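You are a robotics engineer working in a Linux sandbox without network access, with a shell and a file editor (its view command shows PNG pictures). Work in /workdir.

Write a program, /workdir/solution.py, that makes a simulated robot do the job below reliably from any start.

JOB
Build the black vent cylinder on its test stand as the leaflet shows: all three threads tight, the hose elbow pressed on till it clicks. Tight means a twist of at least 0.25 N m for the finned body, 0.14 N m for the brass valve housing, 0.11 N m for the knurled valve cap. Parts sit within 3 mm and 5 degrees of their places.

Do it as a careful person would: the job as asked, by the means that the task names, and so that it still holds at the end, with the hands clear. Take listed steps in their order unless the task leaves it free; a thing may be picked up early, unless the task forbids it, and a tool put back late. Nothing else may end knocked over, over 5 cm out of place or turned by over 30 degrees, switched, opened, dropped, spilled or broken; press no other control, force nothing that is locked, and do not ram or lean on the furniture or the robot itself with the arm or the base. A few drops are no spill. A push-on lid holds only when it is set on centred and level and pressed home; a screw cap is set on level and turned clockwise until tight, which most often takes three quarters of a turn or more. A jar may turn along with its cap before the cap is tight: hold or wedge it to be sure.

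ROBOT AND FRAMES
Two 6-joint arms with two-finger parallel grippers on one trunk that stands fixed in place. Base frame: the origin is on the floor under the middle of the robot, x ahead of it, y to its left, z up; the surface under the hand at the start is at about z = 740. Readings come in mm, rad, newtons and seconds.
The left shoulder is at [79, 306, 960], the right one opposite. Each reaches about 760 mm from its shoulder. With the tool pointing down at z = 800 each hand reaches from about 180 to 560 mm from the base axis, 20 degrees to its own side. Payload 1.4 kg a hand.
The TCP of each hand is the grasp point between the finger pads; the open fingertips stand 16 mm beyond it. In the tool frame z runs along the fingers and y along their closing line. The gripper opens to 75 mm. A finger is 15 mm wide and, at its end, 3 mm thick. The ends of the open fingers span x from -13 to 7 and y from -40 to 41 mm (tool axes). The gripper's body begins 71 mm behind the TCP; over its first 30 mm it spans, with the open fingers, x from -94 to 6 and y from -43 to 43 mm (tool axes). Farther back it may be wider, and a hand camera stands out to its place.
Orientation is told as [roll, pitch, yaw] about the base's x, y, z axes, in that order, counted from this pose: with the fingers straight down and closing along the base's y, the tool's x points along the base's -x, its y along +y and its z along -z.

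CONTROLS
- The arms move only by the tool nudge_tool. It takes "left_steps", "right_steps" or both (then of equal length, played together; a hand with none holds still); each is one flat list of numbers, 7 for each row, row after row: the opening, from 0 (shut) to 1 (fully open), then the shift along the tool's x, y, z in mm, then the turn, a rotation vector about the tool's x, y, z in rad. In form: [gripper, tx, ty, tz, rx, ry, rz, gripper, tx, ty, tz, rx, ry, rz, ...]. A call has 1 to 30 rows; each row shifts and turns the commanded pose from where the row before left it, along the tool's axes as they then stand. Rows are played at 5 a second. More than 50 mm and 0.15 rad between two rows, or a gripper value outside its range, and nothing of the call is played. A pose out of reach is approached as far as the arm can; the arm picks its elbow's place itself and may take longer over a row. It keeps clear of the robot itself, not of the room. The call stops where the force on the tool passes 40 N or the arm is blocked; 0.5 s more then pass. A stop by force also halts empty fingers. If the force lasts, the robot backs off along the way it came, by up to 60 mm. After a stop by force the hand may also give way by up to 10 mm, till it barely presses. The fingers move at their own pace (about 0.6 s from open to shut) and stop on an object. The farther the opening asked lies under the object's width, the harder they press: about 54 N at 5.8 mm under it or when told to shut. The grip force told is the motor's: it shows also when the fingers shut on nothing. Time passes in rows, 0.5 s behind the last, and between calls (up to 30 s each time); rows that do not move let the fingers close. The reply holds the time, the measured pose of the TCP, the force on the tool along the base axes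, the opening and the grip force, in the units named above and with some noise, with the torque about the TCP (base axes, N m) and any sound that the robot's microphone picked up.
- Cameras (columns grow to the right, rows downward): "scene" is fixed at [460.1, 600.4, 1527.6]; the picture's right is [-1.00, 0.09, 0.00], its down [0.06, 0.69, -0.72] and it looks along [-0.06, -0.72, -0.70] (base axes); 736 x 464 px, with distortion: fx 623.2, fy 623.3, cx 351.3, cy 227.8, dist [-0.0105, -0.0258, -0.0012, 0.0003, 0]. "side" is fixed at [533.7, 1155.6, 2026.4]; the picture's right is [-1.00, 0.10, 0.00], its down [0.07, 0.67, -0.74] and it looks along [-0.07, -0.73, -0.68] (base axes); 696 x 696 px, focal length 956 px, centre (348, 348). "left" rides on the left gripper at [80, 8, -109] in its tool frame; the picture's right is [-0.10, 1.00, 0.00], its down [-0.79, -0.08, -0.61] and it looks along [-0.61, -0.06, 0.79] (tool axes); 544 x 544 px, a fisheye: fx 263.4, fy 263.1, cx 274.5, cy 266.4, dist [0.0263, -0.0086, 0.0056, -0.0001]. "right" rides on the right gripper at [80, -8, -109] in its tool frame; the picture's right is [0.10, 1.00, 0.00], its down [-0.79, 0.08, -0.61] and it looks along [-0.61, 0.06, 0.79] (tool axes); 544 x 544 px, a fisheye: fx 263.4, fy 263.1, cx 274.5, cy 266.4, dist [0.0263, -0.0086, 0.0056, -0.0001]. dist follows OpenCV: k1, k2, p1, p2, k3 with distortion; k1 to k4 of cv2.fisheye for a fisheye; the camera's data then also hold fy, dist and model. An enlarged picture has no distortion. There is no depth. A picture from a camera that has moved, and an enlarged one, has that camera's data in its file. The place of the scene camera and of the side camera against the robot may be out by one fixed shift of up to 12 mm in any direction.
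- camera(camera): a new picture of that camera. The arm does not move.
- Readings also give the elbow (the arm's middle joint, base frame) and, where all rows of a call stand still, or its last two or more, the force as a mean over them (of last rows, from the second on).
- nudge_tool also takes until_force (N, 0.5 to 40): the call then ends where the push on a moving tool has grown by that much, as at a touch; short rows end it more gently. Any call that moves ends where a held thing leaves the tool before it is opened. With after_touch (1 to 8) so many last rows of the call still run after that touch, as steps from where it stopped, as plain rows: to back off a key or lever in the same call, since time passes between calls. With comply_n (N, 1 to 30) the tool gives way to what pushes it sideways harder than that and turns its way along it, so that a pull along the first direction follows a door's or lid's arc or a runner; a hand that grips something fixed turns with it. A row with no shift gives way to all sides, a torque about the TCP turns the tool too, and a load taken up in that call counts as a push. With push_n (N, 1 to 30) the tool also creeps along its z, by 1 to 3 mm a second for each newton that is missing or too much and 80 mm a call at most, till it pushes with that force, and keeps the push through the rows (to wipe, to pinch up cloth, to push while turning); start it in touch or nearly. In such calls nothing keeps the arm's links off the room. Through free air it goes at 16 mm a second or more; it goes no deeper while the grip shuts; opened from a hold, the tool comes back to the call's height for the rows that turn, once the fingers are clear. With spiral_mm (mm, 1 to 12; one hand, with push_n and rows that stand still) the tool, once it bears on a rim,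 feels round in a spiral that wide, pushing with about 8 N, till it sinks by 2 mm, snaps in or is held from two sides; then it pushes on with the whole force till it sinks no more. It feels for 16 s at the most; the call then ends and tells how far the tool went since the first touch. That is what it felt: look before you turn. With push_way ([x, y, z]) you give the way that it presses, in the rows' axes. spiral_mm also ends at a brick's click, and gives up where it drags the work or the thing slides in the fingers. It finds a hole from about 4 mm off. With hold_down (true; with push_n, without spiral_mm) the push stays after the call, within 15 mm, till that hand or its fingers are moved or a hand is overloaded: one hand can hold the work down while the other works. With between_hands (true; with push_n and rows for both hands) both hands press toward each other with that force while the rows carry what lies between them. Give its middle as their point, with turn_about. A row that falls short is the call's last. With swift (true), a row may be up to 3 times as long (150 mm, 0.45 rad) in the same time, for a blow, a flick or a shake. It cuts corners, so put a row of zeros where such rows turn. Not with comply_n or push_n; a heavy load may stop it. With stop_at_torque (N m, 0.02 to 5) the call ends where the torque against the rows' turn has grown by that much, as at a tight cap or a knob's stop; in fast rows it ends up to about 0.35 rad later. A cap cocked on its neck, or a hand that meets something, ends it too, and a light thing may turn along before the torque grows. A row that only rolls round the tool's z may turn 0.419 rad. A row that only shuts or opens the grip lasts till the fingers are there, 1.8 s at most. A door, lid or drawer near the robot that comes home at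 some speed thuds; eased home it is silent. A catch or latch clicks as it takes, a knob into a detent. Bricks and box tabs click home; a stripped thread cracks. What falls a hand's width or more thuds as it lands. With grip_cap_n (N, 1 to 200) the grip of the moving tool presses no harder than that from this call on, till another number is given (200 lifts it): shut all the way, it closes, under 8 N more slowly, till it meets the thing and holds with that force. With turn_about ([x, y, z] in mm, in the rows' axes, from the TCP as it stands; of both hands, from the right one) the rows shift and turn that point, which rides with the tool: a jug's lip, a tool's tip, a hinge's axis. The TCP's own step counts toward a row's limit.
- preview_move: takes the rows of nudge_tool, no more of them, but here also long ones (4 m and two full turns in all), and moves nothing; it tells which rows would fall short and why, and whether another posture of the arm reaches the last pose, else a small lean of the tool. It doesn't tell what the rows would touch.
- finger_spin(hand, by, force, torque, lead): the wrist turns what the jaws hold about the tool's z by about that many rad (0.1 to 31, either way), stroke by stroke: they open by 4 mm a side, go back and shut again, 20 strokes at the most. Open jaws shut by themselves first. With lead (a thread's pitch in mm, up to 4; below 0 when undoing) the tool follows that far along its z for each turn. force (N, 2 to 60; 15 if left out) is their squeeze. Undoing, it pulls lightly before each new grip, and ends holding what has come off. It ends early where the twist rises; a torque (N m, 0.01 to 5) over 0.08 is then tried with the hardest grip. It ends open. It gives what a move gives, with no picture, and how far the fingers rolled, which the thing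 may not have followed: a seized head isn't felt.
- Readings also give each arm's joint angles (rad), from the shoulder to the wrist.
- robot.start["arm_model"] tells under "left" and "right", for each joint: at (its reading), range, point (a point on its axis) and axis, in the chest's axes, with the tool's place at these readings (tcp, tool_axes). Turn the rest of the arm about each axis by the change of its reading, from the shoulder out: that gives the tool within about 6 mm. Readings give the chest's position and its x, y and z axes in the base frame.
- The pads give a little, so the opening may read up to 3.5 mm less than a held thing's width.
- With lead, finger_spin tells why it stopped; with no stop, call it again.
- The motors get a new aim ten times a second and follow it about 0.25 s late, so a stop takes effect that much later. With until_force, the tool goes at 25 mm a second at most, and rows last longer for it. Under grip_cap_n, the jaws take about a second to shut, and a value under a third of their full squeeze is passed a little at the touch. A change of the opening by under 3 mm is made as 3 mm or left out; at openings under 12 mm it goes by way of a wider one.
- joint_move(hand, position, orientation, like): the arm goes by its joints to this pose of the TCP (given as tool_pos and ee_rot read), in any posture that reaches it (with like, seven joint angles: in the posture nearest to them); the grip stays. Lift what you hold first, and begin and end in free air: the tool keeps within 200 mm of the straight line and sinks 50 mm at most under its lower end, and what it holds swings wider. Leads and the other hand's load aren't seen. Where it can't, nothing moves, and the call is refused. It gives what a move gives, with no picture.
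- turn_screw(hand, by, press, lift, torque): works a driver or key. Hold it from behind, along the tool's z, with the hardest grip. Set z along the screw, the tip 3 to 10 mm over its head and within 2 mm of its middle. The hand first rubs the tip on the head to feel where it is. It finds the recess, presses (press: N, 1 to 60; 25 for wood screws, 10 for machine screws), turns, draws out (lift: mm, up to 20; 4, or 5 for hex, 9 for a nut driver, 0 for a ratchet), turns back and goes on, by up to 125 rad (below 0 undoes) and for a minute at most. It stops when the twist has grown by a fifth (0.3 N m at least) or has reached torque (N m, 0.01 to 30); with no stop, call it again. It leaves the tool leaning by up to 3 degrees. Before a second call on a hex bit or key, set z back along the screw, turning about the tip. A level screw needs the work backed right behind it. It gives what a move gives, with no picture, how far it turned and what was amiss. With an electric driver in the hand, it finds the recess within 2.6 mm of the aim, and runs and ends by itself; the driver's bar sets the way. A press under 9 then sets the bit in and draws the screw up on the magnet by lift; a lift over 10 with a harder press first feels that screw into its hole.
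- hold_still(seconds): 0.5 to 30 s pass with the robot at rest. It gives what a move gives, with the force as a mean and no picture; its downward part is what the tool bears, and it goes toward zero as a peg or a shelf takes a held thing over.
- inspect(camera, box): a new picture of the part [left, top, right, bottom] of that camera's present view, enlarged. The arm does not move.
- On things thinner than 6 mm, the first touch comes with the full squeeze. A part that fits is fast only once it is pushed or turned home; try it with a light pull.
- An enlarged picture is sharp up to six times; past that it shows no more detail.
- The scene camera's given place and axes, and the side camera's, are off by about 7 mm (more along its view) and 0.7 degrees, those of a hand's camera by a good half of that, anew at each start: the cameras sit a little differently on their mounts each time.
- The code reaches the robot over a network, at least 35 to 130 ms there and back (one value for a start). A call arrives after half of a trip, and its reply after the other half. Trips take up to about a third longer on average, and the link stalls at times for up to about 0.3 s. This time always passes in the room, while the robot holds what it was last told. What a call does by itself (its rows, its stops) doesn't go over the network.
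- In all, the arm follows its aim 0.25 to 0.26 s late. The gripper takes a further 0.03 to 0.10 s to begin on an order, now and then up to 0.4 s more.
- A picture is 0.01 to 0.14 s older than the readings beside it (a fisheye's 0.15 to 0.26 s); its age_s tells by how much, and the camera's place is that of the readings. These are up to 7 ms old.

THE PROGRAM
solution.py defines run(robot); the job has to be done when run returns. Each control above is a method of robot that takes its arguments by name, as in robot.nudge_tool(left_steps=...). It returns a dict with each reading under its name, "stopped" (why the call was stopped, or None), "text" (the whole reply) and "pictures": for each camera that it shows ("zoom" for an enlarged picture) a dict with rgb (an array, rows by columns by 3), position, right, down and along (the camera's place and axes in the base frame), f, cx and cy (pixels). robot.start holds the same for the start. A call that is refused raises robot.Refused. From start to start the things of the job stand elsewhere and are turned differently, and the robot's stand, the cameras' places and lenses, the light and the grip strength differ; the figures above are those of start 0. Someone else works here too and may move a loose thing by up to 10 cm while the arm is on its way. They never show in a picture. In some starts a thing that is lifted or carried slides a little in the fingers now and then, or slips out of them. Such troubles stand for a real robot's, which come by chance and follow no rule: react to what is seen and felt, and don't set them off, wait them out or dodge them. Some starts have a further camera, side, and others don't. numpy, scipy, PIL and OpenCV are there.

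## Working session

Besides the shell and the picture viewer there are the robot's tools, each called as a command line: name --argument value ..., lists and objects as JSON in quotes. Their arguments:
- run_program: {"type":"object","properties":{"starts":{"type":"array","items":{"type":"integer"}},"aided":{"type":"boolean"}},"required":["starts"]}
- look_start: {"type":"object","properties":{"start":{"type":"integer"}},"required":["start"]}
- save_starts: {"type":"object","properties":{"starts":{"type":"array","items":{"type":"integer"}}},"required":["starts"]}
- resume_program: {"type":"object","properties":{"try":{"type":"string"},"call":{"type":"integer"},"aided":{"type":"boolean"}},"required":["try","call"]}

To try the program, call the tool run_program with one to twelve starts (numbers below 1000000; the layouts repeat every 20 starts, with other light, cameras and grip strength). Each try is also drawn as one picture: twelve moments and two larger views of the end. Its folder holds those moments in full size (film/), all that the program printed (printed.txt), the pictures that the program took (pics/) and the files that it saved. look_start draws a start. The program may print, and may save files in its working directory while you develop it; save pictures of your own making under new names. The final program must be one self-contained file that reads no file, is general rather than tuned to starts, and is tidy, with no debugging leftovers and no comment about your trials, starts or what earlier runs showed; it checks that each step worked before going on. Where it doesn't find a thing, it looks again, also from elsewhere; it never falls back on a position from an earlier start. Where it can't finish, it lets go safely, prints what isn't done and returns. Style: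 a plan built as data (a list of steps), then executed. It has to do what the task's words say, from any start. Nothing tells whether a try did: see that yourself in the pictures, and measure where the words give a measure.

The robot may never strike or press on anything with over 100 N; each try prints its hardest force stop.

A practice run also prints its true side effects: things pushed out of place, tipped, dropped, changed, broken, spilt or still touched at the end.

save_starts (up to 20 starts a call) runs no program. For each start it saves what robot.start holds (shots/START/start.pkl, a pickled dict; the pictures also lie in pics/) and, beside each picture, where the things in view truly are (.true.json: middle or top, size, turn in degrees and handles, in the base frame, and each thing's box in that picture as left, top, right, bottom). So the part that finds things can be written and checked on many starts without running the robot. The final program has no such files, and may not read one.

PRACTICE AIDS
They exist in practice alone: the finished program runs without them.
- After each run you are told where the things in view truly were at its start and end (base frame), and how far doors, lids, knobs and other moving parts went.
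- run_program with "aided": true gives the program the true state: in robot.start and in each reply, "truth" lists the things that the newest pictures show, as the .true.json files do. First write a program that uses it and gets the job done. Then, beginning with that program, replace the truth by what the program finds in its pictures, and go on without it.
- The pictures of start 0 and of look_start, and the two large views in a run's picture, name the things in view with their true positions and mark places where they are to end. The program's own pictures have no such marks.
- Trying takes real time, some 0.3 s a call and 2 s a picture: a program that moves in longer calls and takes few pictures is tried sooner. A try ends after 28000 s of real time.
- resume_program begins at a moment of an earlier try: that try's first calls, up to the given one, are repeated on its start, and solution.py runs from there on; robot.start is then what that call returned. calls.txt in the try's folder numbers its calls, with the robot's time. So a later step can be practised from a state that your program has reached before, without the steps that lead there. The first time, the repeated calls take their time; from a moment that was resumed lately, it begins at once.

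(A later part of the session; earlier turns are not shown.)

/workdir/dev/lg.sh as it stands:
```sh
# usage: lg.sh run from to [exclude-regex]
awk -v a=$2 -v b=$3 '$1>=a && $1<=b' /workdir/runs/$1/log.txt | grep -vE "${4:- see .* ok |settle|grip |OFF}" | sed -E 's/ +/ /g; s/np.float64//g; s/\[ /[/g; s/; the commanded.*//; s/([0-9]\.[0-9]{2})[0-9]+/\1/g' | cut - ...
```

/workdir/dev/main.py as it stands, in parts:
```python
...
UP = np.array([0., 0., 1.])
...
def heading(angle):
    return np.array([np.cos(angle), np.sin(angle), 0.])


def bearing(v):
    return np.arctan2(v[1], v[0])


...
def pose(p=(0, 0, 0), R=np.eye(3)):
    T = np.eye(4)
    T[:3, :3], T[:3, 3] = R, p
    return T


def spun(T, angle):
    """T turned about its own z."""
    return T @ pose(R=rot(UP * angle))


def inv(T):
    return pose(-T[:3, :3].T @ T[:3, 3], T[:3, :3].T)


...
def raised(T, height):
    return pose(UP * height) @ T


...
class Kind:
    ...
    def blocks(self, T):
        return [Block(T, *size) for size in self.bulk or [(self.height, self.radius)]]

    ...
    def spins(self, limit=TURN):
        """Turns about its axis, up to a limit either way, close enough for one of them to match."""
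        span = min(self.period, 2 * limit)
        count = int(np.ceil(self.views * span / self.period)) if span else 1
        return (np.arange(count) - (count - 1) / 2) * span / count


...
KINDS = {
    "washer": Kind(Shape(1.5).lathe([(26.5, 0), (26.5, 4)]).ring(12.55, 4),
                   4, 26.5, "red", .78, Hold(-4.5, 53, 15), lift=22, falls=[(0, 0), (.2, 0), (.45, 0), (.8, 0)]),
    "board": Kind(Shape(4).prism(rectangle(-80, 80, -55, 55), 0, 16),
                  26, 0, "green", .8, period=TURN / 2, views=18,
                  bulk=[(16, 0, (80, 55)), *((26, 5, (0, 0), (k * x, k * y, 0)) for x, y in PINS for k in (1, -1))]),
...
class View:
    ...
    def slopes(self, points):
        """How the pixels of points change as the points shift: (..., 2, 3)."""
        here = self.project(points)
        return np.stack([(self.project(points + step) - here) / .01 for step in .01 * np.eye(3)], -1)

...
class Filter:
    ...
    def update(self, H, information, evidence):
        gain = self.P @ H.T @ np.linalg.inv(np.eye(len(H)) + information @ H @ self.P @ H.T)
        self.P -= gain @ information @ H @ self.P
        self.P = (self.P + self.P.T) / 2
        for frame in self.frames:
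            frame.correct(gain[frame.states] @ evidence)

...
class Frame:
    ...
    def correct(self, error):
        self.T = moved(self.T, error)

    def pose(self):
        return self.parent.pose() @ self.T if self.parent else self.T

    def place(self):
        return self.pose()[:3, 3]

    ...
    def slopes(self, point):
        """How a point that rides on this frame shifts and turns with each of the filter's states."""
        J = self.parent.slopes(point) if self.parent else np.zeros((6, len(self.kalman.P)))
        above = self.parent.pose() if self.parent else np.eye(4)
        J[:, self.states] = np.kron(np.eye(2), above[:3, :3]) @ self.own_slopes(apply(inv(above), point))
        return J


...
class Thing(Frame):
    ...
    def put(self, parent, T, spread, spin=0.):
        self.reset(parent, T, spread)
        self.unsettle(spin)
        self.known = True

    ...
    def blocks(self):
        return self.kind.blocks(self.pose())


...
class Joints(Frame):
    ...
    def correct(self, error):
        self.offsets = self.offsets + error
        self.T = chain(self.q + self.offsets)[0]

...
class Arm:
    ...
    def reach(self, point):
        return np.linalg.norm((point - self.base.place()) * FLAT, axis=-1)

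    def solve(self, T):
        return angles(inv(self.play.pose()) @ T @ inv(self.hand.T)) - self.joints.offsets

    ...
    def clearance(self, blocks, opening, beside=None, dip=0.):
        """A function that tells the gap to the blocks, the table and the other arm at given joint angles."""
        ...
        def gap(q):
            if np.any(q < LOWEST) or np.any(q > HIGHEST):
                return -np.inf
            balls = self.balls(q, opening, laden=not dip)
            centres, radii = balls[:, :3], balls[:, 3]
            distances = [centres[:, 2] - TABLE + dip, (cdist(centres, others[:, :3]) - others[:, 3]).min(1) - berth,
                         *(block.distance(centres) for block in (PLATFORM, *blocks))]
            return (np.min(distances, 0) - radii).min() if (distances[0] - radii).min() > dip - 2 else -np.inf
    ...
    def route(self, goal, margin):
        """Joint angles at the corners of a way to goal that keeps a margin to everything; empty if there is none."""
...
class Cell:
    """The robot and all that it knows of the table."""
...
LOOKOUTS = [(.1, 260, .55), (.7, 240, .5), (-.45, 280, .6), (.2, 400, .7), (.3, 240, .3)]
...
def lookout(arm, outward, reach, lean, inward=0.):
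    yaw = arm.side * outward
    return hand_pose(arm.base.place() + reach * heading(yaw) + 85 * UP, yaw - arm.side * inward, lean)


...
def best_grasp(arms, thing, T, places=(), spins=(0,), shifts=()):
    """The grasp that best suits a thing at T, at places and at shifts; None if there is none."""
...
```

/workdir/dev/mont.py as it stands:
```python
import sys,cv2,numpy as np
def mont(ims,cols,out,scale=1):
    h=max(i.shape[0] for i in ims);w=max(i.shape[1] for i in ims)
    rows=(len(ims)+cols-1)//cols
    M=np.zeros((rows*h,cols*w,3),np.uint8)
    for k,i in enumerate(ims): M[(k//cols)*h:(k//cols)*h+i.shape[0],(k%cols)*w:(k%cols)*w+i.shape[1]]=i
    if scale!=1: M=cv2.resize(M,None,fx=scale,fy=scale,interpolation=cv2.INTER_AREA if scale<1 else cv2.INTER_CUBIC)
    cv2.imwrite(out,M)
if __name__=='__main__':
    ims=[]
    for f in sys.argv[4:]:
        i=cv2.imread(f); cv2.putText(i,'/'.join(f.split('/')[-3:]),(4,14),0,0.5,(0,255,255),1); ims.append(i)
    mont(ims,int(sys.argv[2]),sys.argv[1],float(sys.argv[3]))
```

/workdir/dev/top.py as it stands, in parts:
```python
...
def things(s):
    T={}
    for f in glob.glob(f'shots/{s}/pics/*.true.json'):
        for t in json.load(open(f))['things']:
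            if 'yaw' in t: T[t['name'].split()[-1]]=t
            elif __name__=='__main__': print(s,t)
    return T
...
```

```bash
cd /workdir; sh dev/lg.sh 040_start40 1218 1252 xxx; sh dev/lg.sh 040_start45 1173 1300 xxx; cd runs/040_start40; ls s12[2-4]*elbow*; python ../../dev/mont.py /tmp/m.png 5 1 s122[5-9]*elbow* s12[34]*elbow*
```

```text
1221 1133 see cap scene ok q=0.82 sh=0.63 d2=0 w2=0 [0. 0.3 -1.2 -0.2 -1.3 -2.1] err [2.4 2.4 -0.4]
1222 1133 see cap side ok q=0.85 sh=0.65 d2=0 w2=1 [0. 0.4 -1.6 -0.3 -0.7 -1.1] err [2.4 2.4 -0.4]
1223 1133 see cap left ok q=0.73 sh=0.72 d2=0 w2=0 [-0.5 -0.1 0.9 0.2 -1.5 0.3] err [2.4 2.3 -0.4]
1224 1133 see cap right ok q=0.78 sh=0.56 d2=0 w2=0 [0.2 -0.5 0.2 0.3 -1.1 0.3] err [2.3 2.4 -0.4]
1225 1133 see elbow scene ok q=0.84 sh=0.62 d2=2 w2=1 [-0.1 1.5 0.9 -0.2 -0.1 -0. ] err [2.6 2.5 -0.1]
1226 1133 see elbow side ok q=0.69 sh=0.94 d2=1 w2=1 [-0. 0.8 -1.6 0. -0.2 -0.2] err [2.6 2.5 -0.3]
1227 1133 see elbow left ok q=0.55 sh=1.00 d2=1 w2=0 [-0.1 -0.4 0.5 0.3 2.8 -0.5] err [2.6 2.5 -0.6]
1228 1133 see elbow right ok q=0.63 sh=1.00 d2=1 w2=0 [0.1 -0.4 0.5 0.1 0.1 -0.1] err [2.5 2.5 -0.7]
1228 1133 < seated elbow [0. 0.1 25.3] [-0. 0.1]
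1228 1133 >> press_home elbow cpu 75
1230 1141 >> close_on ('right', 'elbow', 'lean 0.50 r 387 w 16')
1233 1146 see elbow right ok q=0.72 sh=1.00 d2=1 w2=0 [0.2 0.1 0.9 -0.1 -0.8 0.4] err [2.6 2.7 -0.7]
1234 1148 settle right 1 [-0.7 2.1 0.6 0.6 -0.1 0.3]
1236 1149 see elbow right ok q=0.72 sh=1.00 d2=0 w2=0 [-0. -0. 0.1 -0. -0.3 0.2] err [2.6 2.7 -0.7]
1239 1152 OFF right [2.5 -1.9 12.1 1.1 -1.7 -0.4] q [0.6 0.2 1.4 1.1 -0.3 -0.7] sag [4 13 8 -2 -2 0] F [-3.4 -1.4 1.8]
1240 1153 OFF right [3. -1.7 15.2 1.5 -2.1 -0.3] q [0.6 0.2 1.4 1.1 -0.3 -0.7] sag [6 21 9 0 0 0] F [-1.7 -1.4 3.8]
1241 1154 OFF right [3.7 -1.2 17.6 1.9 -2.3 -0.2] q [0.6 0.2 1.4 1.1 -0.3 -0.7] sag [8 27 12 0 1 2] F [-1.5 -3. 5.6]
1242 1155 OFF right [3.7 -0. 19.4 2.3 -2.5 -0.3] q [0.6 0.2 1.4 1.1 -0.3 -0.7] sag [9 29 18 0 4 4] F [0.8 -0.9 6.8]
1243 1156 OFF right [4.2 0.2 20.2 2.6 -2.5 -0.3] q [0.6 0.2 1.4 1.1 -0.3 -0.7] sag [9 32 20 0 7 2] F [-3.8 -2.7 5.6]
1243 1156 settle right 7 [-0.4 -0.5 -1.7 -0.5 0.2 0.1]
1245 1157 see elbow right NO q=0.27 sh=0.94 d2=8 w2=2 [1. -0.9 -0.2 -0.3 -0.4 -0.9] err [3. 1.9 0.3]
1246 1157 see elbow scene NO q=0.38 sh=1.00 d2=9 w2=7 [1.3 0.4 -0.3 0.2 -2.9 -0.6] err [3. 1.9 0.3]
1247 1157 see elbow right NO q=0.28 sh=0.94 d2=8 w2=2 [1. -0.9 -0.1 -0.4 -0.7 -0.7] err [3. 1.9 0.3]
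1247 1157 TROUBLE in close_on the elbow is no longer where it was
1247 1157 TROUBLE in press_home the elbow is no longer where it was
1247 1157 >> recover 
1249 1161 OFF right [3.5 0.2 18.6 2.2 -2.3 -0.3] q [0.6 0.2 1.4 1.1 -0.3 -0.7] sag [9 32 20 0 7 2] F [-0.7 -1.6 5.9]
1252 1168 >> mount elbow cpu 76
1173 1110 see elbow right ok q=0.71 sh=1.00 d2=1 w2=1 [-0.3 0.1 -0.3 -0.1 -1.4 0.2] err [-4.8 -0.9 -0.2]
1173 1110 < seated elbow [0.2 -0. 25.4] [-0.1 -0. ]
1173 1110 >> press_home elbow cpu 78
1175 1118 >> close_on ('left', 'elbow', 'lean 0.40 r 333 w 16')
1179 1123 see elbow left ok q=0.62 sh=1.00 d2=1 w2=0 [-0.6 0.1 -0.2 -0.1 -0.6 0.1] err [-4.9 -1. -0.2]
1181 1125 settle left 2 [-0.7 -0.2 -0.3 -0.3 -0.1 -0.4]
1183 1126 see elbow left ok q=0.58 sh=1.00 d2=0 w2=0 [-0.6 0. 0.4 -0. -0.2 -0.1] err [-5. -1.1 -0.2]
1184 1128 settle left 1 [0. -1. 0.4 -0.3 -0.1 -0.5]
1186 1129 see elbow left ok q=0.56 sh=1.00 d2=1 w2=0 [-0.7 -0.3 -0.2 0. -0.1 -0.2] err [-4.8 -1.1 -0.2]
1188 1131 settle left 2 [0.1 -0.4 0.3 0.1 -0.1 -0.1]
1189 1132 grip left 14.8
1190 1133 OFF left [10.7 -3.8 13.5 -1.6 -3.4 0.3] q [-0.5 0. 1.7 1. 0.1 0.1] sag [-2 -7 8 -5 8 6] F [0.9 -0.4 5.9]
1191 1134 OFF left [20.3 -10. 26. -3.6 -7. 0.3] q [-0.5 0. 1.7 1. 0.1 0.1] sag [-2 -7 8 -5 8 6] F [1.4 0. 9.1]
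1192 1135 OFF left [28.6 -14.2 34.8 -5.2 -9.7 0.2] q [-0.5 0. 1.7 1. 0.1 0.1] sag [-2 -7 8 -5 8 6] F [2. -0.6 13.7]
1193 1136 OFF left [34.5 -17.4 40.8 -6.4 -11.8 0.1] q [-0.5 0. 1.7 1. 0.1 0.1] sag [-2 -7 8 -5 8 6] F [0.9 -0.6 15.6]
1194 1137 OFF left [40.9 -21.6 46.7 -7.5 -13.9 0. ] q [-0.5 0. 1.7 1. 0.1 0.1] sag [-2 -7 8 -5 8 6] F [-1.4 0.5 16.2]
1195 1138 OFF left [45.2 -23.2 49.4 -8.3 -15.2 0. ] q [-0.5 0. 1.7 1. 0.1 0.1] sag [-2 -7 8 -5 8 6] F [-0.2 0.2 18.8]
1196 1139 OFF left [49.6 -26. 51. -8.9 -16.2 0.1] q [-0.5 0. 1.7 1. 0.1 0.1] sag [-2 -7 8 -5 8 6] F [0.2 0.6 19.2]
1197 1140 ! None ['heard: snap']
1197 1140 OFF left [54.4 -29.2 51.9 -9.5 -17.3 -0. ] q [-0.5 0. 1.7 1. 0.1 0.1] sag [-2 -7 8 -5 8 6] F [1.2 -0.2 20.1]
s1225_elbow_scene_ok.jpg
s1226_elbow_side_ok.jpg
s1227_elbow_left_ok.jpg
s1228_elbow_right_ok.jpg
s1233_elbow_right_ok.jpg
s1236_elbow_right_ok.jpg
s1245_elbow_right_NO.jpg
s1246_elbow_scene_NO.jpg
s1247_elbow_right_NO.jpg
```

View /tmp/m.png

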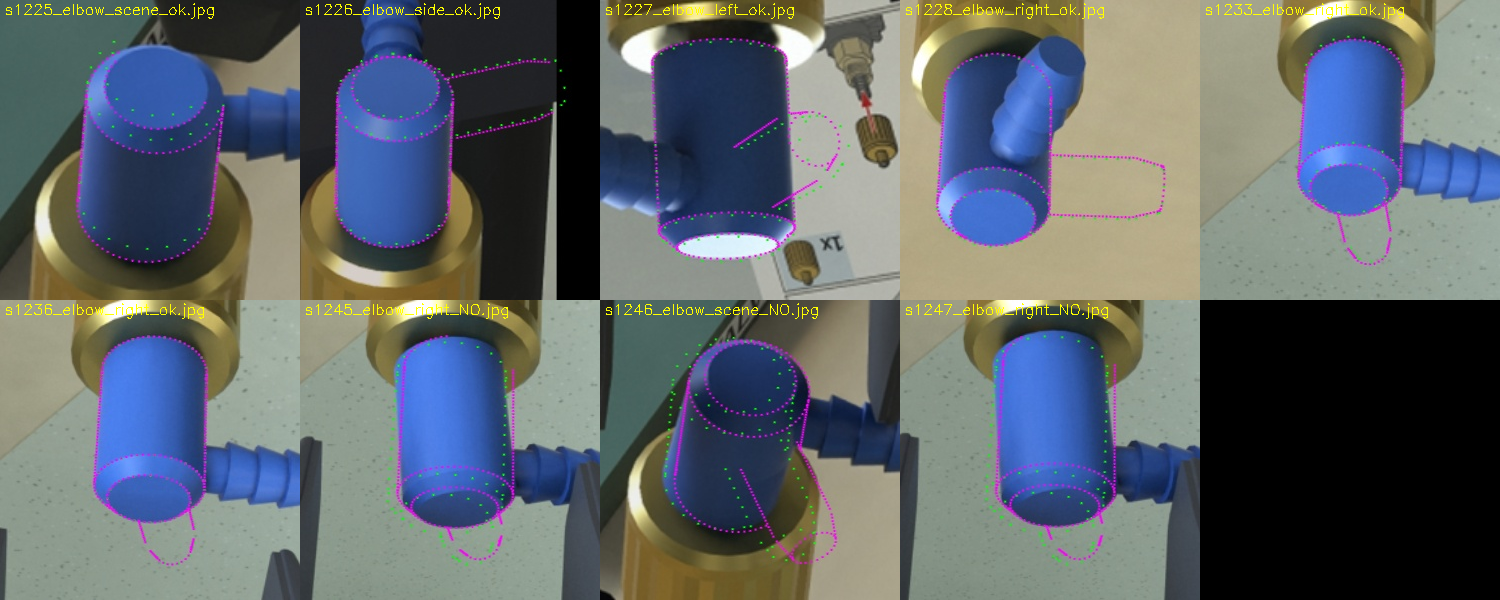

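```bash
cd /workdir; for s in 43:1441 48:1219 49:1245 50:1206 52:1403; do echo == $s; grep -E "TROUBLE in (mount|press_home|pick|set_down|put_back|recover)|FIND|>> (press|close_on|set_aside|put_back|set_down)|seated|heard|barb" runs/040_start${s%:*}/log.txt | awk -v a=${s#*:} '$1>a' | sed -E 's/ +/ /g' | cut -c1-130 | head -24; done
```

```text
== 43:1441
1448 1292 < barb_way 71 70.0
1448 1292 >> set_aside elbow
1448 1292 >> close_on ('right', 'elbow', 'lean 0.65 r 613 w 16')
1474 1318 >> set_down 
1500 1348 >> close_on ('left', 'elbow', 'lean 0.95 r 447 w 16')
1517 1365 TROUBLE in mount the left arm has no free way
1519 1372 >> put_back 
1519 1372 >> set_down 
1546 1396 < barb_way 71 70.0
1546 1396 >> close_on ('right', 'elbow', 'lean 0.60 r 464 w 16')
1546 1396 TROUBLE in pick the right arm has no free way
1546 1396 TROUBLE in mount the right arm has no free way
1551 1400 < barb_way 70 70.0
1551 1400 >> close_on ('right', 'elbow', 'lean 0.60 r 463 w 16')
1551 1400 TROUBLE in pick the right arm has no free way
1551 1400 TROUBLE in mount the right arm has no free way
1556 1404 < barb_way 70 70.0
1556 1404 >> close_on ('right', 'elbow', 'lean 0.60 r 464 w 16')
1556 1404 TROUBLE in pick the right arm has no free way
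1556 1404 TROUBLE in mount the right arm has no free way
1561 1409 < barb_way 70 70.0
1561 1409 >> close_on ('right', 'elbow', 'lean 0.60 r 464 w 16')
1561 1409 TROUBLE in pick the right arm has no free way
1561 1409 TROUBLE in mount the right arm has no free way
== 48:1219
1226 1111 < barb_way -66 -65.0
1226 1111 >> close_on ('left', 'elbow', 'lean 0.50 r 368 w 16')
1239 1126 TROUBLE in pick the elbow is no longer where it was
1239 1126 TROUBLE in mount the elbow is no longer where it was
1264 1139 FIND elbow True [326.2 36.4 747.7] [-0.1 -1. 0. ] err [ 0.7 -1. 1.3] cpu 1.3
1266 1139 < barb_way -66 -65.0
1266 1139 >> close_on ('left', 'elbow', 'lean 1.37 r 374 w 32')
1337 1195 < seated elbow [ 0.1 -0.1 25.3] [-0. 0.]
1337 1195 >> press_home elbow cpu 88
1339 1202 >> close_on ('left', 'elbow', 'lean 0.50 r 367 w 16')
1359 1222 ! None ['heard: snap']
== 49:1245
1252 1169 < barb_way -74 -74.0
1252 1169 >> close_on ('right', 'elbow', 'lean 0.50 r 491 w 32')
1258 1176 TROUBLE in pick the elbow is no longer where it was
1258 1176 TROUBLE in mount the elbow is no longer where it was
1300 1187 FIND elbow True [ 611. -246.7 739.8] [-0. 0. 1.] err [ 9.8 3.4 -0.2] cpu 8.1
1302 1187 < barb_way -74 -74.0
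1302 1187 >> close_on ('right', 'elbow', 'lean 0.50 r 553 w 32')
1376 1247 < seated elbow [ 0.1 -0.1 25.4] [-0. -0.]
1376 1247 >> press_home elbow cpu 95
1378 1254 >> close_on ('right', 'elbow', 'lean 0.50 r 418 w 32')
1391 1268 TROUBLE in press_home the fingers missed the elbow
1477 1278 < suppose_seated elbow 0.91
1477 1278 FIND elbow True [383.6 -35.2 992.3] [-0. 0. 1.] err [ 8.2 2.2 -0.7] cpu 14.7
1482 1278 < seated elbow [-0.1 0.1 25.4] [0.1 0. ]
1482 1278 >> press_home elbow cpu 111
1482 1278 >> close_on ('right', 'elbow', 'lean 0.50 r 418 w 16')
1504 1321 ! None ['heard: snap']
== 50:1206
1213 1122 < barb_way -152 -152.0
1213 1122 >> close_on ('right', 'elbow', 'lean 0.75 r 496 w 16')
1231 1139 TROUBLE in mount the right arm has no free way
1233 1146 >> put_back 
1233 1146 >> set_down 
1260 1171 < barb_way -152 -152.0
1260 1171 >> close_on ('right', 'elbow', 'lean 0.70 r 377 w 16')
1273 1184 TROUBLE in pick the elbow is no longer where it was
1273 1184 TROUBLE in mount the elbow is no longer where it was
1315 1196 FIND elbow True [328.6 -35.5 739.3] [ 0. -0. 1.] err [ 3.2 -0.3 -0.7] cpu 2.4
1317 1196 < barb_way -152 -152.0
1317 1196 >> close_on ('left', 'elbow', 'lean 0.30 r 425 w 16')
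1395 1259 < seated elbow [-0.1 0.2 25.4] [-0. -0.]
1395 1259 >> press_home elbow cpu 104
1397 1267 >> close_on ('left', 'elbow', 'lean 0.60 r 317 w 16')
1418 1289 ! None ['heard: snap']
== 52:1403
1410 1337 < barb_way -119 -120.0
1410 1337 >> set_aside elbow
1410 1337 >> close_on ('right', 'elbow', 'lean 0.30 r 507 w 16')
1417 1345 TROUBLE in pick the elbow is no longer where it was
1417 1345 TROUBLE in mount the elbow is no longer where it was
1446 1356 FIND elbow True [ 479.4 -185.9 740.2] [0. 0. 1.] err [ 8.1 -0.8 0.2] cpu 1.8
1448 1356 < barb_way -119 -120.0
1448 1356 >> set_aside elbow
1448 1356 >> close_on ('right', 'elbow', 'lean 0.30 r 437 w 16')
1470 1382 >> set_down 
1496 1412 >> close_on ('left', 'elbow', 'lean 0.90 r 452 w 16')
1516 1432 TROUBLE in mount the left arm has no free way
1518 1440 >> put_back 
1518 1440 >> set_down 
1542 1462 < barb_way -119 -120.0
1542 1462 >> close_on ('left', 'elbow', 'lean 0.90 r 321 w 16')
1621 1517 < seated elbow [ 0. -0. 25.3] [-0.1 -0.1]
1621 1517 >> press_home elbow cpu 98
1623 1525 >> close_on ('left', 'elbow', 'lean 0.60 r 458 w 32')
1644 1546 ! None ['heard: snap']
```

```bash
cd /workdir; cat dev/t17.py | head -20; cat dev/plan.py
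```

```text
import sys;sys.path.insert(0,'dev')
from main import *
import pickle,glob
def load(p):
    cell=Cell.__new__(Cell);u=pickle.Unpickler(open(glob.glob('runs/'+p+'*')[0],'rb'));u.persistent_load=lambda k:cell;cell.__dict__.update(u.load());return cell
for s in (1,2,4,18,7,11,15):
  for st in (5,7,11):
    try: cell=load('034_start%d/step%02d'%(s,st))
    except IndexError: continue
    A=PLAN[st][2];p,b=cell.things[A['part']],cell.things[A['braced']]
    for a in cell.arms: a.joints.q=a.solve(lookout(a,*LOOKOUTS[0]));a.joints.correct(0)
    t,l,y0,y1,y=plan_strokes(cell,p,A['hold'],b)
    ob=t.other.balls(t.other.solve(brace_pose(b,y)),57)
    out=[]
    for a in (y0,y0+.2,y0+.4,y0+.6,(y0+y1)/2,y1-.2,y1):
        B=t.balls(t.solve(stroke_pose(p,A['hold'],a,l)),26);D=cdist(B[:,:3],ob[:,:3])-B[:,3:]-ob[:,3];i,j=np.unravel_index(D.argmin(),D.shape);out.append('%3.0f(%d,%d)'%(D.min(),i,j))
    print(s,st,t.name,'%.2f %.1f..%.1f h %.1f'%(l,y0,y1,y),*out)
import sys,pickle,time,os;sys.path.insert(0,'dev')
os.environ['OMP_NUM_THREADS']=os.environ['OPENBLAS_NUM_THREADS']='1'
from main import *
from top import things
from mont import mont
np.set_printoptions(precision=0,suppress=True)
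class R: pass
def make(s):
    r=R();r.start=pickle.load(open(f'shots/{s}/start.pkl','rb'));cell=Cell(r)
    for n,t in things(s).items():
        if n in cell.things:
            th=cell.things[n];th.put(None,spun(pose((*t['centre'][:2],740+th.kind.lift)),np.radians(t['yaw'])),np.zeros(6))
    cell.outline=np.vstack([apply(t.pose(),t.kind.shape.points) for t in cell.others()]);cell.bounds=ConvexHull(cell.outline[:,:2]).equations
    for a in cell.arms:
        a.joints.q=a.solve(lookout(a,*LOOKOUTS[0]));a.joints.correct(0)
    return cell
def lean(G): return np.arccos(-G[2,2])
if __name__=='__main__':
  ims=[];k=.29
  for s in (map(int,sys.argv[1:]) if sys.argv[1:] else range(20)):
    t0=time.time();cell=make(s);out=[]
    im=np.full((265,400,3),255,np.uint8);px=lambda p:np.int32(np.c_[200-p[:,1]*k,262-p[:,0]*k])
    def draw(t,c): cv2.polylines(im,[cv2.convexHull(px(apply(t.pose(),t.kind.shape.points)))],True,c,1)
    for t in cell.others(): draw(t,(0,0,0))
    for it in range(6):
        way,bl=way_to_site(cell)
        if len(way)<3: break
        for t in sorted(bl,key=lambda t:-t.kind.height):
            for spot in free_places(cell,t,t.pose(),way,[min(cell.arms,key=lambda a:a.reach(t.place()))]):
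                spot=spot[:3,3];c=best_grasp(cell.arms,t,t.pose(),[pose(spot+UP*h) for h in (0,45)],ALL_ROUND)
                if c: break
            out.append('MOVE '+t.name+('' if c else ' FAIL'));cv2.polylines(im,[px(np.array([t.place(),spot]))],False,(255,0,0));t.T=pose(spot);draw(t,(255,0,0))
        if not bl:
            c=best_grasp(cell.arms,cell.stand,cell.stand.pose(),shifts=way[::-4]-way[0]);out.append('drag %d %s'%(10*len(way),c and (c.arm.name[0],"%.1f"%lean(c.T))))
            cell.stand.T=pose(way[-1]-way[0])@cell.stand.T;cv2.polylines(im,[px(way)],False,(0,0,255));draw(cell.stand,(0,0,255))
    cv2.polylines(im,[cv2.convexHull(px(cell.outline))],True,(0,200,0),1)
    out.append('r %d %d |'%tuple(a.reach(cell.stand.place()) for a in cell.arms))
    for skill,A in sum((m for _,m in PLAN),[]):
        if skill is mount:
            p,g=cell.things[A['part']],cell.things[A['guide']]
            places=[g.pose()@spun(pose(UP*z),-a) for z,a in ((A['stops'][0]+HOVER,0),(A['release'],0),(A['release'],A.get('turn',0)))]
            c=best_grasp(cell.arms,p,p.pose(),places,[0] if p.name=='elbow' else ALL_ROUND);out.append(p.name[:2]+(':%s%.1f'%(c.arm.name[0],lean(c.T)) if c else ':RELAY' if best_grasp(cell.arms,p,p.pose()) else ':NONE'))
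            if p.kind.lift: cell.fixtures.append(Block(p.pose(),26,28,at=-UP*22))
            p.put(g,pose(UP*A['rest']),np.zeros(6));cell.stack.append(p)
        if skill is press_home:
            c=best_grasp([cell.nearest_arm(p)],p,p.pose());out.append('P%.1f/%d'%(lean(c.T),c.hold.width) if c else 'NOPRESS')
        if skill is screw:
            p=cell.things[A['part']]
            try: t,l,a,b,y=plan_strokes(cell,p,A['hold'],cell.things[A['braced']]);out.append('[%s%.1f %.1f %.1f]'%(t.name[0],l,b-a,y-t.other.facing(p.place())))
            except Trouble: out.append('[NOSCREW]')
            p.T=pose(UP*A['home'])
    print(s,' '.join(out),'%.0fs'%(time.time()-t0));cv2.putText(im,str(s),(3,255),0,.5,(0,0,0),1);cv2.rectangle(im,(0,0),(399,264),0,1);ims.append(im)
  mont(ims,4,'tmp/a.png')
```

```bash
cd /workdir; cat > dev/snap.py <<'EOF'
import sys,os;sys.path.insert(0,'/workdir/dev')
os.environ['OMP_NUM_THREADS']=os.environ['OPENBLAS_NUM_THREADS']='1'
from main import *
import pickle,glob,time
np.set_printoptions(precision=2,suppress=True,linewidth=170)
def load(p,parked=True):
    cell=Cell.__new__(Cell);u=pickle.Unpickler(open(glob.glob('/workdir/runs/'+p+'*')[0],'rb'));u.persistent_load=lambda k:cell;cell.__dict__.update(u.load())
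    for t in cell.things.values(): t.kind=KINDS[t.name]
    for a in cell.arms if parked else (): a.joints.q=a.solve(lookout(a,*LOOKOUTS[0]));a.joints.correct(0)
    return cell
EOF
cat > dev/t18.py <<'EOF'
from snap import *
cell=load('040_start50/step09');p,g=cell.things['elbow'],cell.things['cap']
way=heading(np.radians(-152));spins=[bearing(g.pose()[:3,:3].T@way)]
places=[g.pose()@pose(UP*z) for z in (59,28.5)]
c=best_grasp(cell.arms,p,p.pose(),places,spins);arm=c.arm
print(arm.name,np.arccos(-c.T[2,2]),g.place(),p.place())
arm.joints.q=arm.solve(raised(p.pose()@c.T,45));arm.joints.correct(0);p.put(arm.hand,inv(c.T),np.zeros(6));arm.held=p;arm.width=15
goal=arm.solve(spun(places[0],spins[0])@c.T);gap=arm.clearance(cell.blocks(p),15)
print(arm.joints.q,goal,gap(arm.joints.q),gap(goal),len(arm.route(goal,22)),len(arm.route(goal,12)))
cell=load('040_start43/step09');p,g=cell.things['elbow'],cell.things['cap']
p.T=spun(pose((400+2,17,740)),np.radians(134))
way=heading(np.radians(70));spins=[bearing(g.pose()[:3,:3].T@way)]
places=[g.pose()@pose(UP*z) for z in (59,28.5)]
c=best_grasp(cell.arms,p,p.pose(),places,spins);arm=c.arm;arm.width=36
print(arm.name,np.arccos(-c.T[2,2]),g.place(),p.place())
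goal=arm.solve(raised(p.pose()@c.T,43));gap=arm.clearance(cell.blocks(),36)
print(arm.joints.q,goal,gap(arm.joints.q),gap(goal),len(arm.route(goal,22)),len(arm.route(goal,12)))
EOF
python dev/t18.py; sh dev/lg.sh 040_start50 1225 1232; sh dev/lg.sh 040_start43 1510 1518;  sh dev/lg.sh 040_start52 1510 1517
```

```text
right 0.7500000000000001 [341.03 135.37 966.94] [ 533.03 -179.08  740.  ]
[ 0.12  0.68  1.76  0.18 -0.51 -0.67] [1.07 0.55 0.97 1.01 0.37 0.42] 35.583067351505115 24.98872840739864 3 3
right 0.6000000000000001 [ 435.58 -112.06  966.99] [402.  17. 740.]
[-0.1  -0.37  1.89  1.07 -0.01  0.  ] [ 0.76  0.54  1.91  0.08 -0.03  0.01] 128.58744786794068 31.279020592809722 3 3
1231 1139 < pick [9.7 -0. 20.6] lean 42.7 roll 0.1 w 14.9 meant [9.7 0. 19.4]
1231 1139 TROUBLE in mount the right arm has no free way
1231 1139 >> recover 
1517 1365 < pick [10.5 0. 18.1] lean 53.9 roll -0.0 w 14.8 meant [11.5 0. 16.9]
1517 1365 TROUBLE in mount the left arm has no free way
1517 1365 >> recover 
1516 1432 < pick [11.6 -0.2 17. ] lean 52.1 roll 0.0 w 14.8 meant [11.1 -0. 17.6]
1516 1432 TROUBLE in mount the left arm has no free way
1516 1432 >> recover 
```

```bash
cd /workdir; sh dev/lg.sh 040_start43 1519 1551 "xxx" | tail -22;  cat >> dev/t18.py <<'EOF'
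for dx in (-10,0,10):
  for dy in (-10,0,10):
    p.T=spun(pose((402+dx,17+dy,740)),np.radians(134));c=best_grasp(cell.arms,p,p.pose(),places,spins);arm=c.arm
    goal=arm.solve(raised(p.pose()@c.T,43));gap=arm.clearance(cell.blocks(),36)
    print(arm.name,'%.0f'%arm.reach(p.place()),goal,'%.0f'%gap(goal),len(arm.route(goal,22)),len(arm.route(goal,12)))
EOF
python dev/t18.py | tail -9
```

```text
1532 1384 settle left 2 [1.2 0.4 -0.3 0.2 -0.1 0.1]
1538 1390 see elbow side ok q=0.71 sh=1.00 d2=3 w2=3 [1.1 1.8 -3.1 0.1 -6.2 -3.5] err [-0.3 0.8 0. ]
1539 1390 see elbow left ok q=0.73 sh=1.00 d2=5 w2=1 [0.6 -1. -0.9 0.2 0.2 0.1] err [-0.6 1.6 0. ]
1540 1390 see elbow right ok q=0.68 sh=0.96 d2=3 w2=2 [0.4 -1.4 0.3 0.5 0.1 0.2] err [-0.9 1.2 0. ]
1540 1390 >> mount elbow cpu 92
1543 1396 see stand right ok q=0.85 sh=0.52 d2=3 w2=2 [-0.7 1.2 -1.5 0.1 0. 0.1] err [1.1 1.6 -0. ]
1544 1396 see elbow left ok q=0.72 sh=1.00 d2=2 w2=1 [-0.2 0.8 2.3 -0. -0.5 0.1] err [-0. 1.1 0. ]
1546 1396 < barb_way 71 70.0
1546 1396 >> close_on ('right', 'elbow', 'lean 0.60 r 464 w 16')
1546 1396 TROUBLE in close_on the right arm has no free way
1546 1396 TROUBLE in pick the right arm has no free way
1546 1396 TROUBLE in mount the right arm has no free way
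1546 1396 >> recover 
1547 1400 >> mount elbow cpu 94
1548 1400 see stand right ok q=0.87 sh=0.52 d2=2 w2=2 [-0.6 1.1 -1.2 0.1 0. 0.1] err [1.1 1.6 -0. ]
1549 1400 see elbow left ok q=0.72 sh=1.00 d2=0 w2=0 [-0.3 -0.2 0.1 0.2 -0.1 0. ] err [-0.1 1. 0. ]
1551 1400 < barb_way 70 70.0
1551 1400 >> close_on ('right', 'elbow', 'lean 0.60 r 463 w 16')
1551 1400 TROUBLE in close_on the right arm has no free way
1551 1400 TROUBLE in pick the right arm has no free way
1551 1400 TROUBLE in mount the right arm has no free way
1551 1400 >> recover 
right 450 [ 0.76  0.5   1.98  0.06 -0.03  0.01] 31 3 3
right 457 [ 0.78  0.52  1.94  0.07 -0.02  0.03] 31 3 3
right 464 [ 0.64  0.93  1.17  1.12 -0.63 -1.72] 24 0 0
right 457 [ 0.74  0.52  1.94  0.07 -0.04 -0.  ] 31 3 3
right 464 [ 0.76  0.54  1.91  0.08 -0.03  0.01] 31 3 3
right 471 [ 0.63  0.97  1.1   1.16 -0.63 -1.73] 29 0 0
right 465 [ 0.73  0.54  1.9   0.09 -0.05 -0.02] 31 3 3
right 471 [ 0.74  0.56  1.87  0.1  -0.04 -0.  ] 31 3 3
right 478 [ 0.76  0.58  1.83  0.11 -0.03  0.01] 31 3 3
```

```bash
cd /workdir; cat > dev/t19.py <<'EOF'
from snap import *
for s in (40,45,49,50,42):
    cell=load('040_start%d/step09'%s);g=cell.things['cap'];J=g.slopes(g.place())
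    print(s,'sd of the cap frame turn: %.2f rad'%np.sqrt((J@cell.kalman.P@J.T)[5,5]))
EOF
python dev/t19.py; python - <<'EOF'
import re
for s in (40,45,50):
    print(s,[ (l.split()[0],l.split()[3]) for l in open(f'/workdir/runs/040_start{s}/log.txt') if ' see ' in l and int(l.split()[0])>{40:1144,45:1092,50:1317}[s] and l.split()[3] not in('cap','elbow')][:8])
EOF
sh dev/lg.sh 040_start45 1150 1173 "xxx" | cut -c1-120
```

```text
40 sd of the cap frame turn: 0.01 rad
45 sd of the cap frame turn: 0.02 rad
49 sd of the cap frame turn: 0.01 rad
50 sd of the cap frame turn: 0.01 rad
42 sd of the cap frame turn: 0.01 rad
40 [('1148', 'stand'), ('1254', 'stand'), ('1814', 'stand')]
45 [('1096', 'stand')]
50 []
1150 1096 see elbow right ok q=0.75 sh=0.80 d2=0 w2=0 [0. -0. -0.6 -0.3 -0.1 0.1] err [-4.8 -0.7 -0.5]
1150 1096 < watch [-1. 1.9 39.1] tilt [-0.2 -0.2] guide [-0. -0.] in hand [8.6 -0.2 18.9] lean 43.5 roll -0.2 w 14.8
1151 1098 < press ((2.5), 0.0) [1.2 -0.8 39.8] tilt [-0.1 -0.1] F [-3. -2.5 -2.5]
1152 1099 < press ((2.5), 1.0) [-1.3 -2.3 34.9] tilt [0.6 0.7] F [-1.7 -2.3 -1.5]
1153 1100 < press ((2.5), 0.0) [1.7 1.3 33.8] tilt [-0.3 -0.1] F [-2.3 -3.7 -2.3]
1154 1101 < press ((2.5), 0) [2.3 -0.1 34. ] tilt [-0.5 -0.2] F [1.8 2.9 2.8]
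1155 1102 OFF right [-0.1 2.6 9.7 1.1 -1.2 0.4] q [0.9 0.5 1.1 0.7 -0.2 -0.2] sag [-5 7 -1 2 -5 3] F [-2. -2.1 -1.5]
1155 1102 < press ((2.5), 1.0) [-0.7 -1. 30.7] tilt [0.4 0.2] F [-2. -2.1 -1.5]
1156 1103 < press ((2.5), 0.0) [0.4 0.3 26. ] tilt [0.2 -0. ] F [3.3 3.1 2.3]
1158 1104 see cap scene ok q=0.78 sh=0.62 d2=0 w2=0 [0. 0.1 0.1 -0.2 -0.2 -0.1] err [-4.6 -0.9 -0.2]
1159 1104 see cap left ok q=0.73 sh=0.69 d2=0 w2=0 [-0.3 -0.1 0.4 0. -0.1 0. ] err [-4.7 -1. -0.2]
1160 1104 see cap right ok q=0.73 sh=0.67 d2=4 w2=1 [0.2 0.8 -0.7 0. 0.2 0.1] err [-4.6 -0.9 -0.1]
1161 1104 see elbow scene ok q=0.63 sh=0.28 d2=0 w2=0 [0.1 0.4 -0.4 0.3 0.3 -0.2] err [-4.5 -0.8 -0. ]
1162 1104 see elbow left ok q=0.61 sh=0.53 d2=2 w2=1 [-0.1 -0.4 0.1 -0.9 -0.6 -0.5] err [-4.7 -0.6 -0.3]
1163 1104 see elbow right ok q=0.72 sh=0.80 d2=1 w2=1 [-0.3 0.2 -0.6 -0.4 -0.3 -0.5] err [-4.7 -0.7 -0.2]
1163 1104 < watch [0.5 -0. 25.4] tilt [0.3 0.2] guide [-0. -0.] in hand [8.8 -0.2 19. ] lean 43.7 roll -0.1 w 14.8
1168 1110 see cap scene ok q=0.80 sh=0.66 d2=0 w2=0 [0.1 0.2 -0.3 -0. -0.2 -0.1] err [-4.6 -0.9 -0.1]
1169 1110 see cap left ok q=0.71 sh=0.73 d2=1 w2=0 [-0.7 -0.1 0.7 -0. -0. 0.1] err [-4.6 -1. -0.1]
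1170 1110 see cap right ok q=0.77 sh=0.68 d2=0 w2=0 [-0.1 -0.1 0.5 -0. -0.7 0.2] err [-4.6 -1. -0.1]
1171 1110 see elbow scene ok q=0.70 sh=1.00 d2=3 w2=1 [0.5 1.9 -0.1 -0.1 0. -0.2] err [-4.7 -1. 0.2]
1172 1110 see elbow left ok q=0.60 sh=1.00 d2=3 w2=1 [0.2 -0.5 -0.4 0.1 4.2 -0.7] err [-4.9 -0.8 -0.2]
1173 1110 see elbow right ok q=0.71 sh=1.00 d2=1 w2=1 [-0.3 0.1 -0.3 -0.1 -1.4 0.2] err [-4.8 -0.9 -0.2]
1173 1110 < seated elbow [0.2 -0. 25.4] [-0.1 -0. ]
1173 1110 >> press_home elbow cpu 78
```

```bash
cd /workdir/runs; python ../dev/mont.py /tmp/m.png 6 .7 040_start45/s1163*elbow* 040_start45/s117[13]*elbow* 040_start45/s118[36]*elbow* 040_start50/s1395*elbow*
```

```text
(no output)
```

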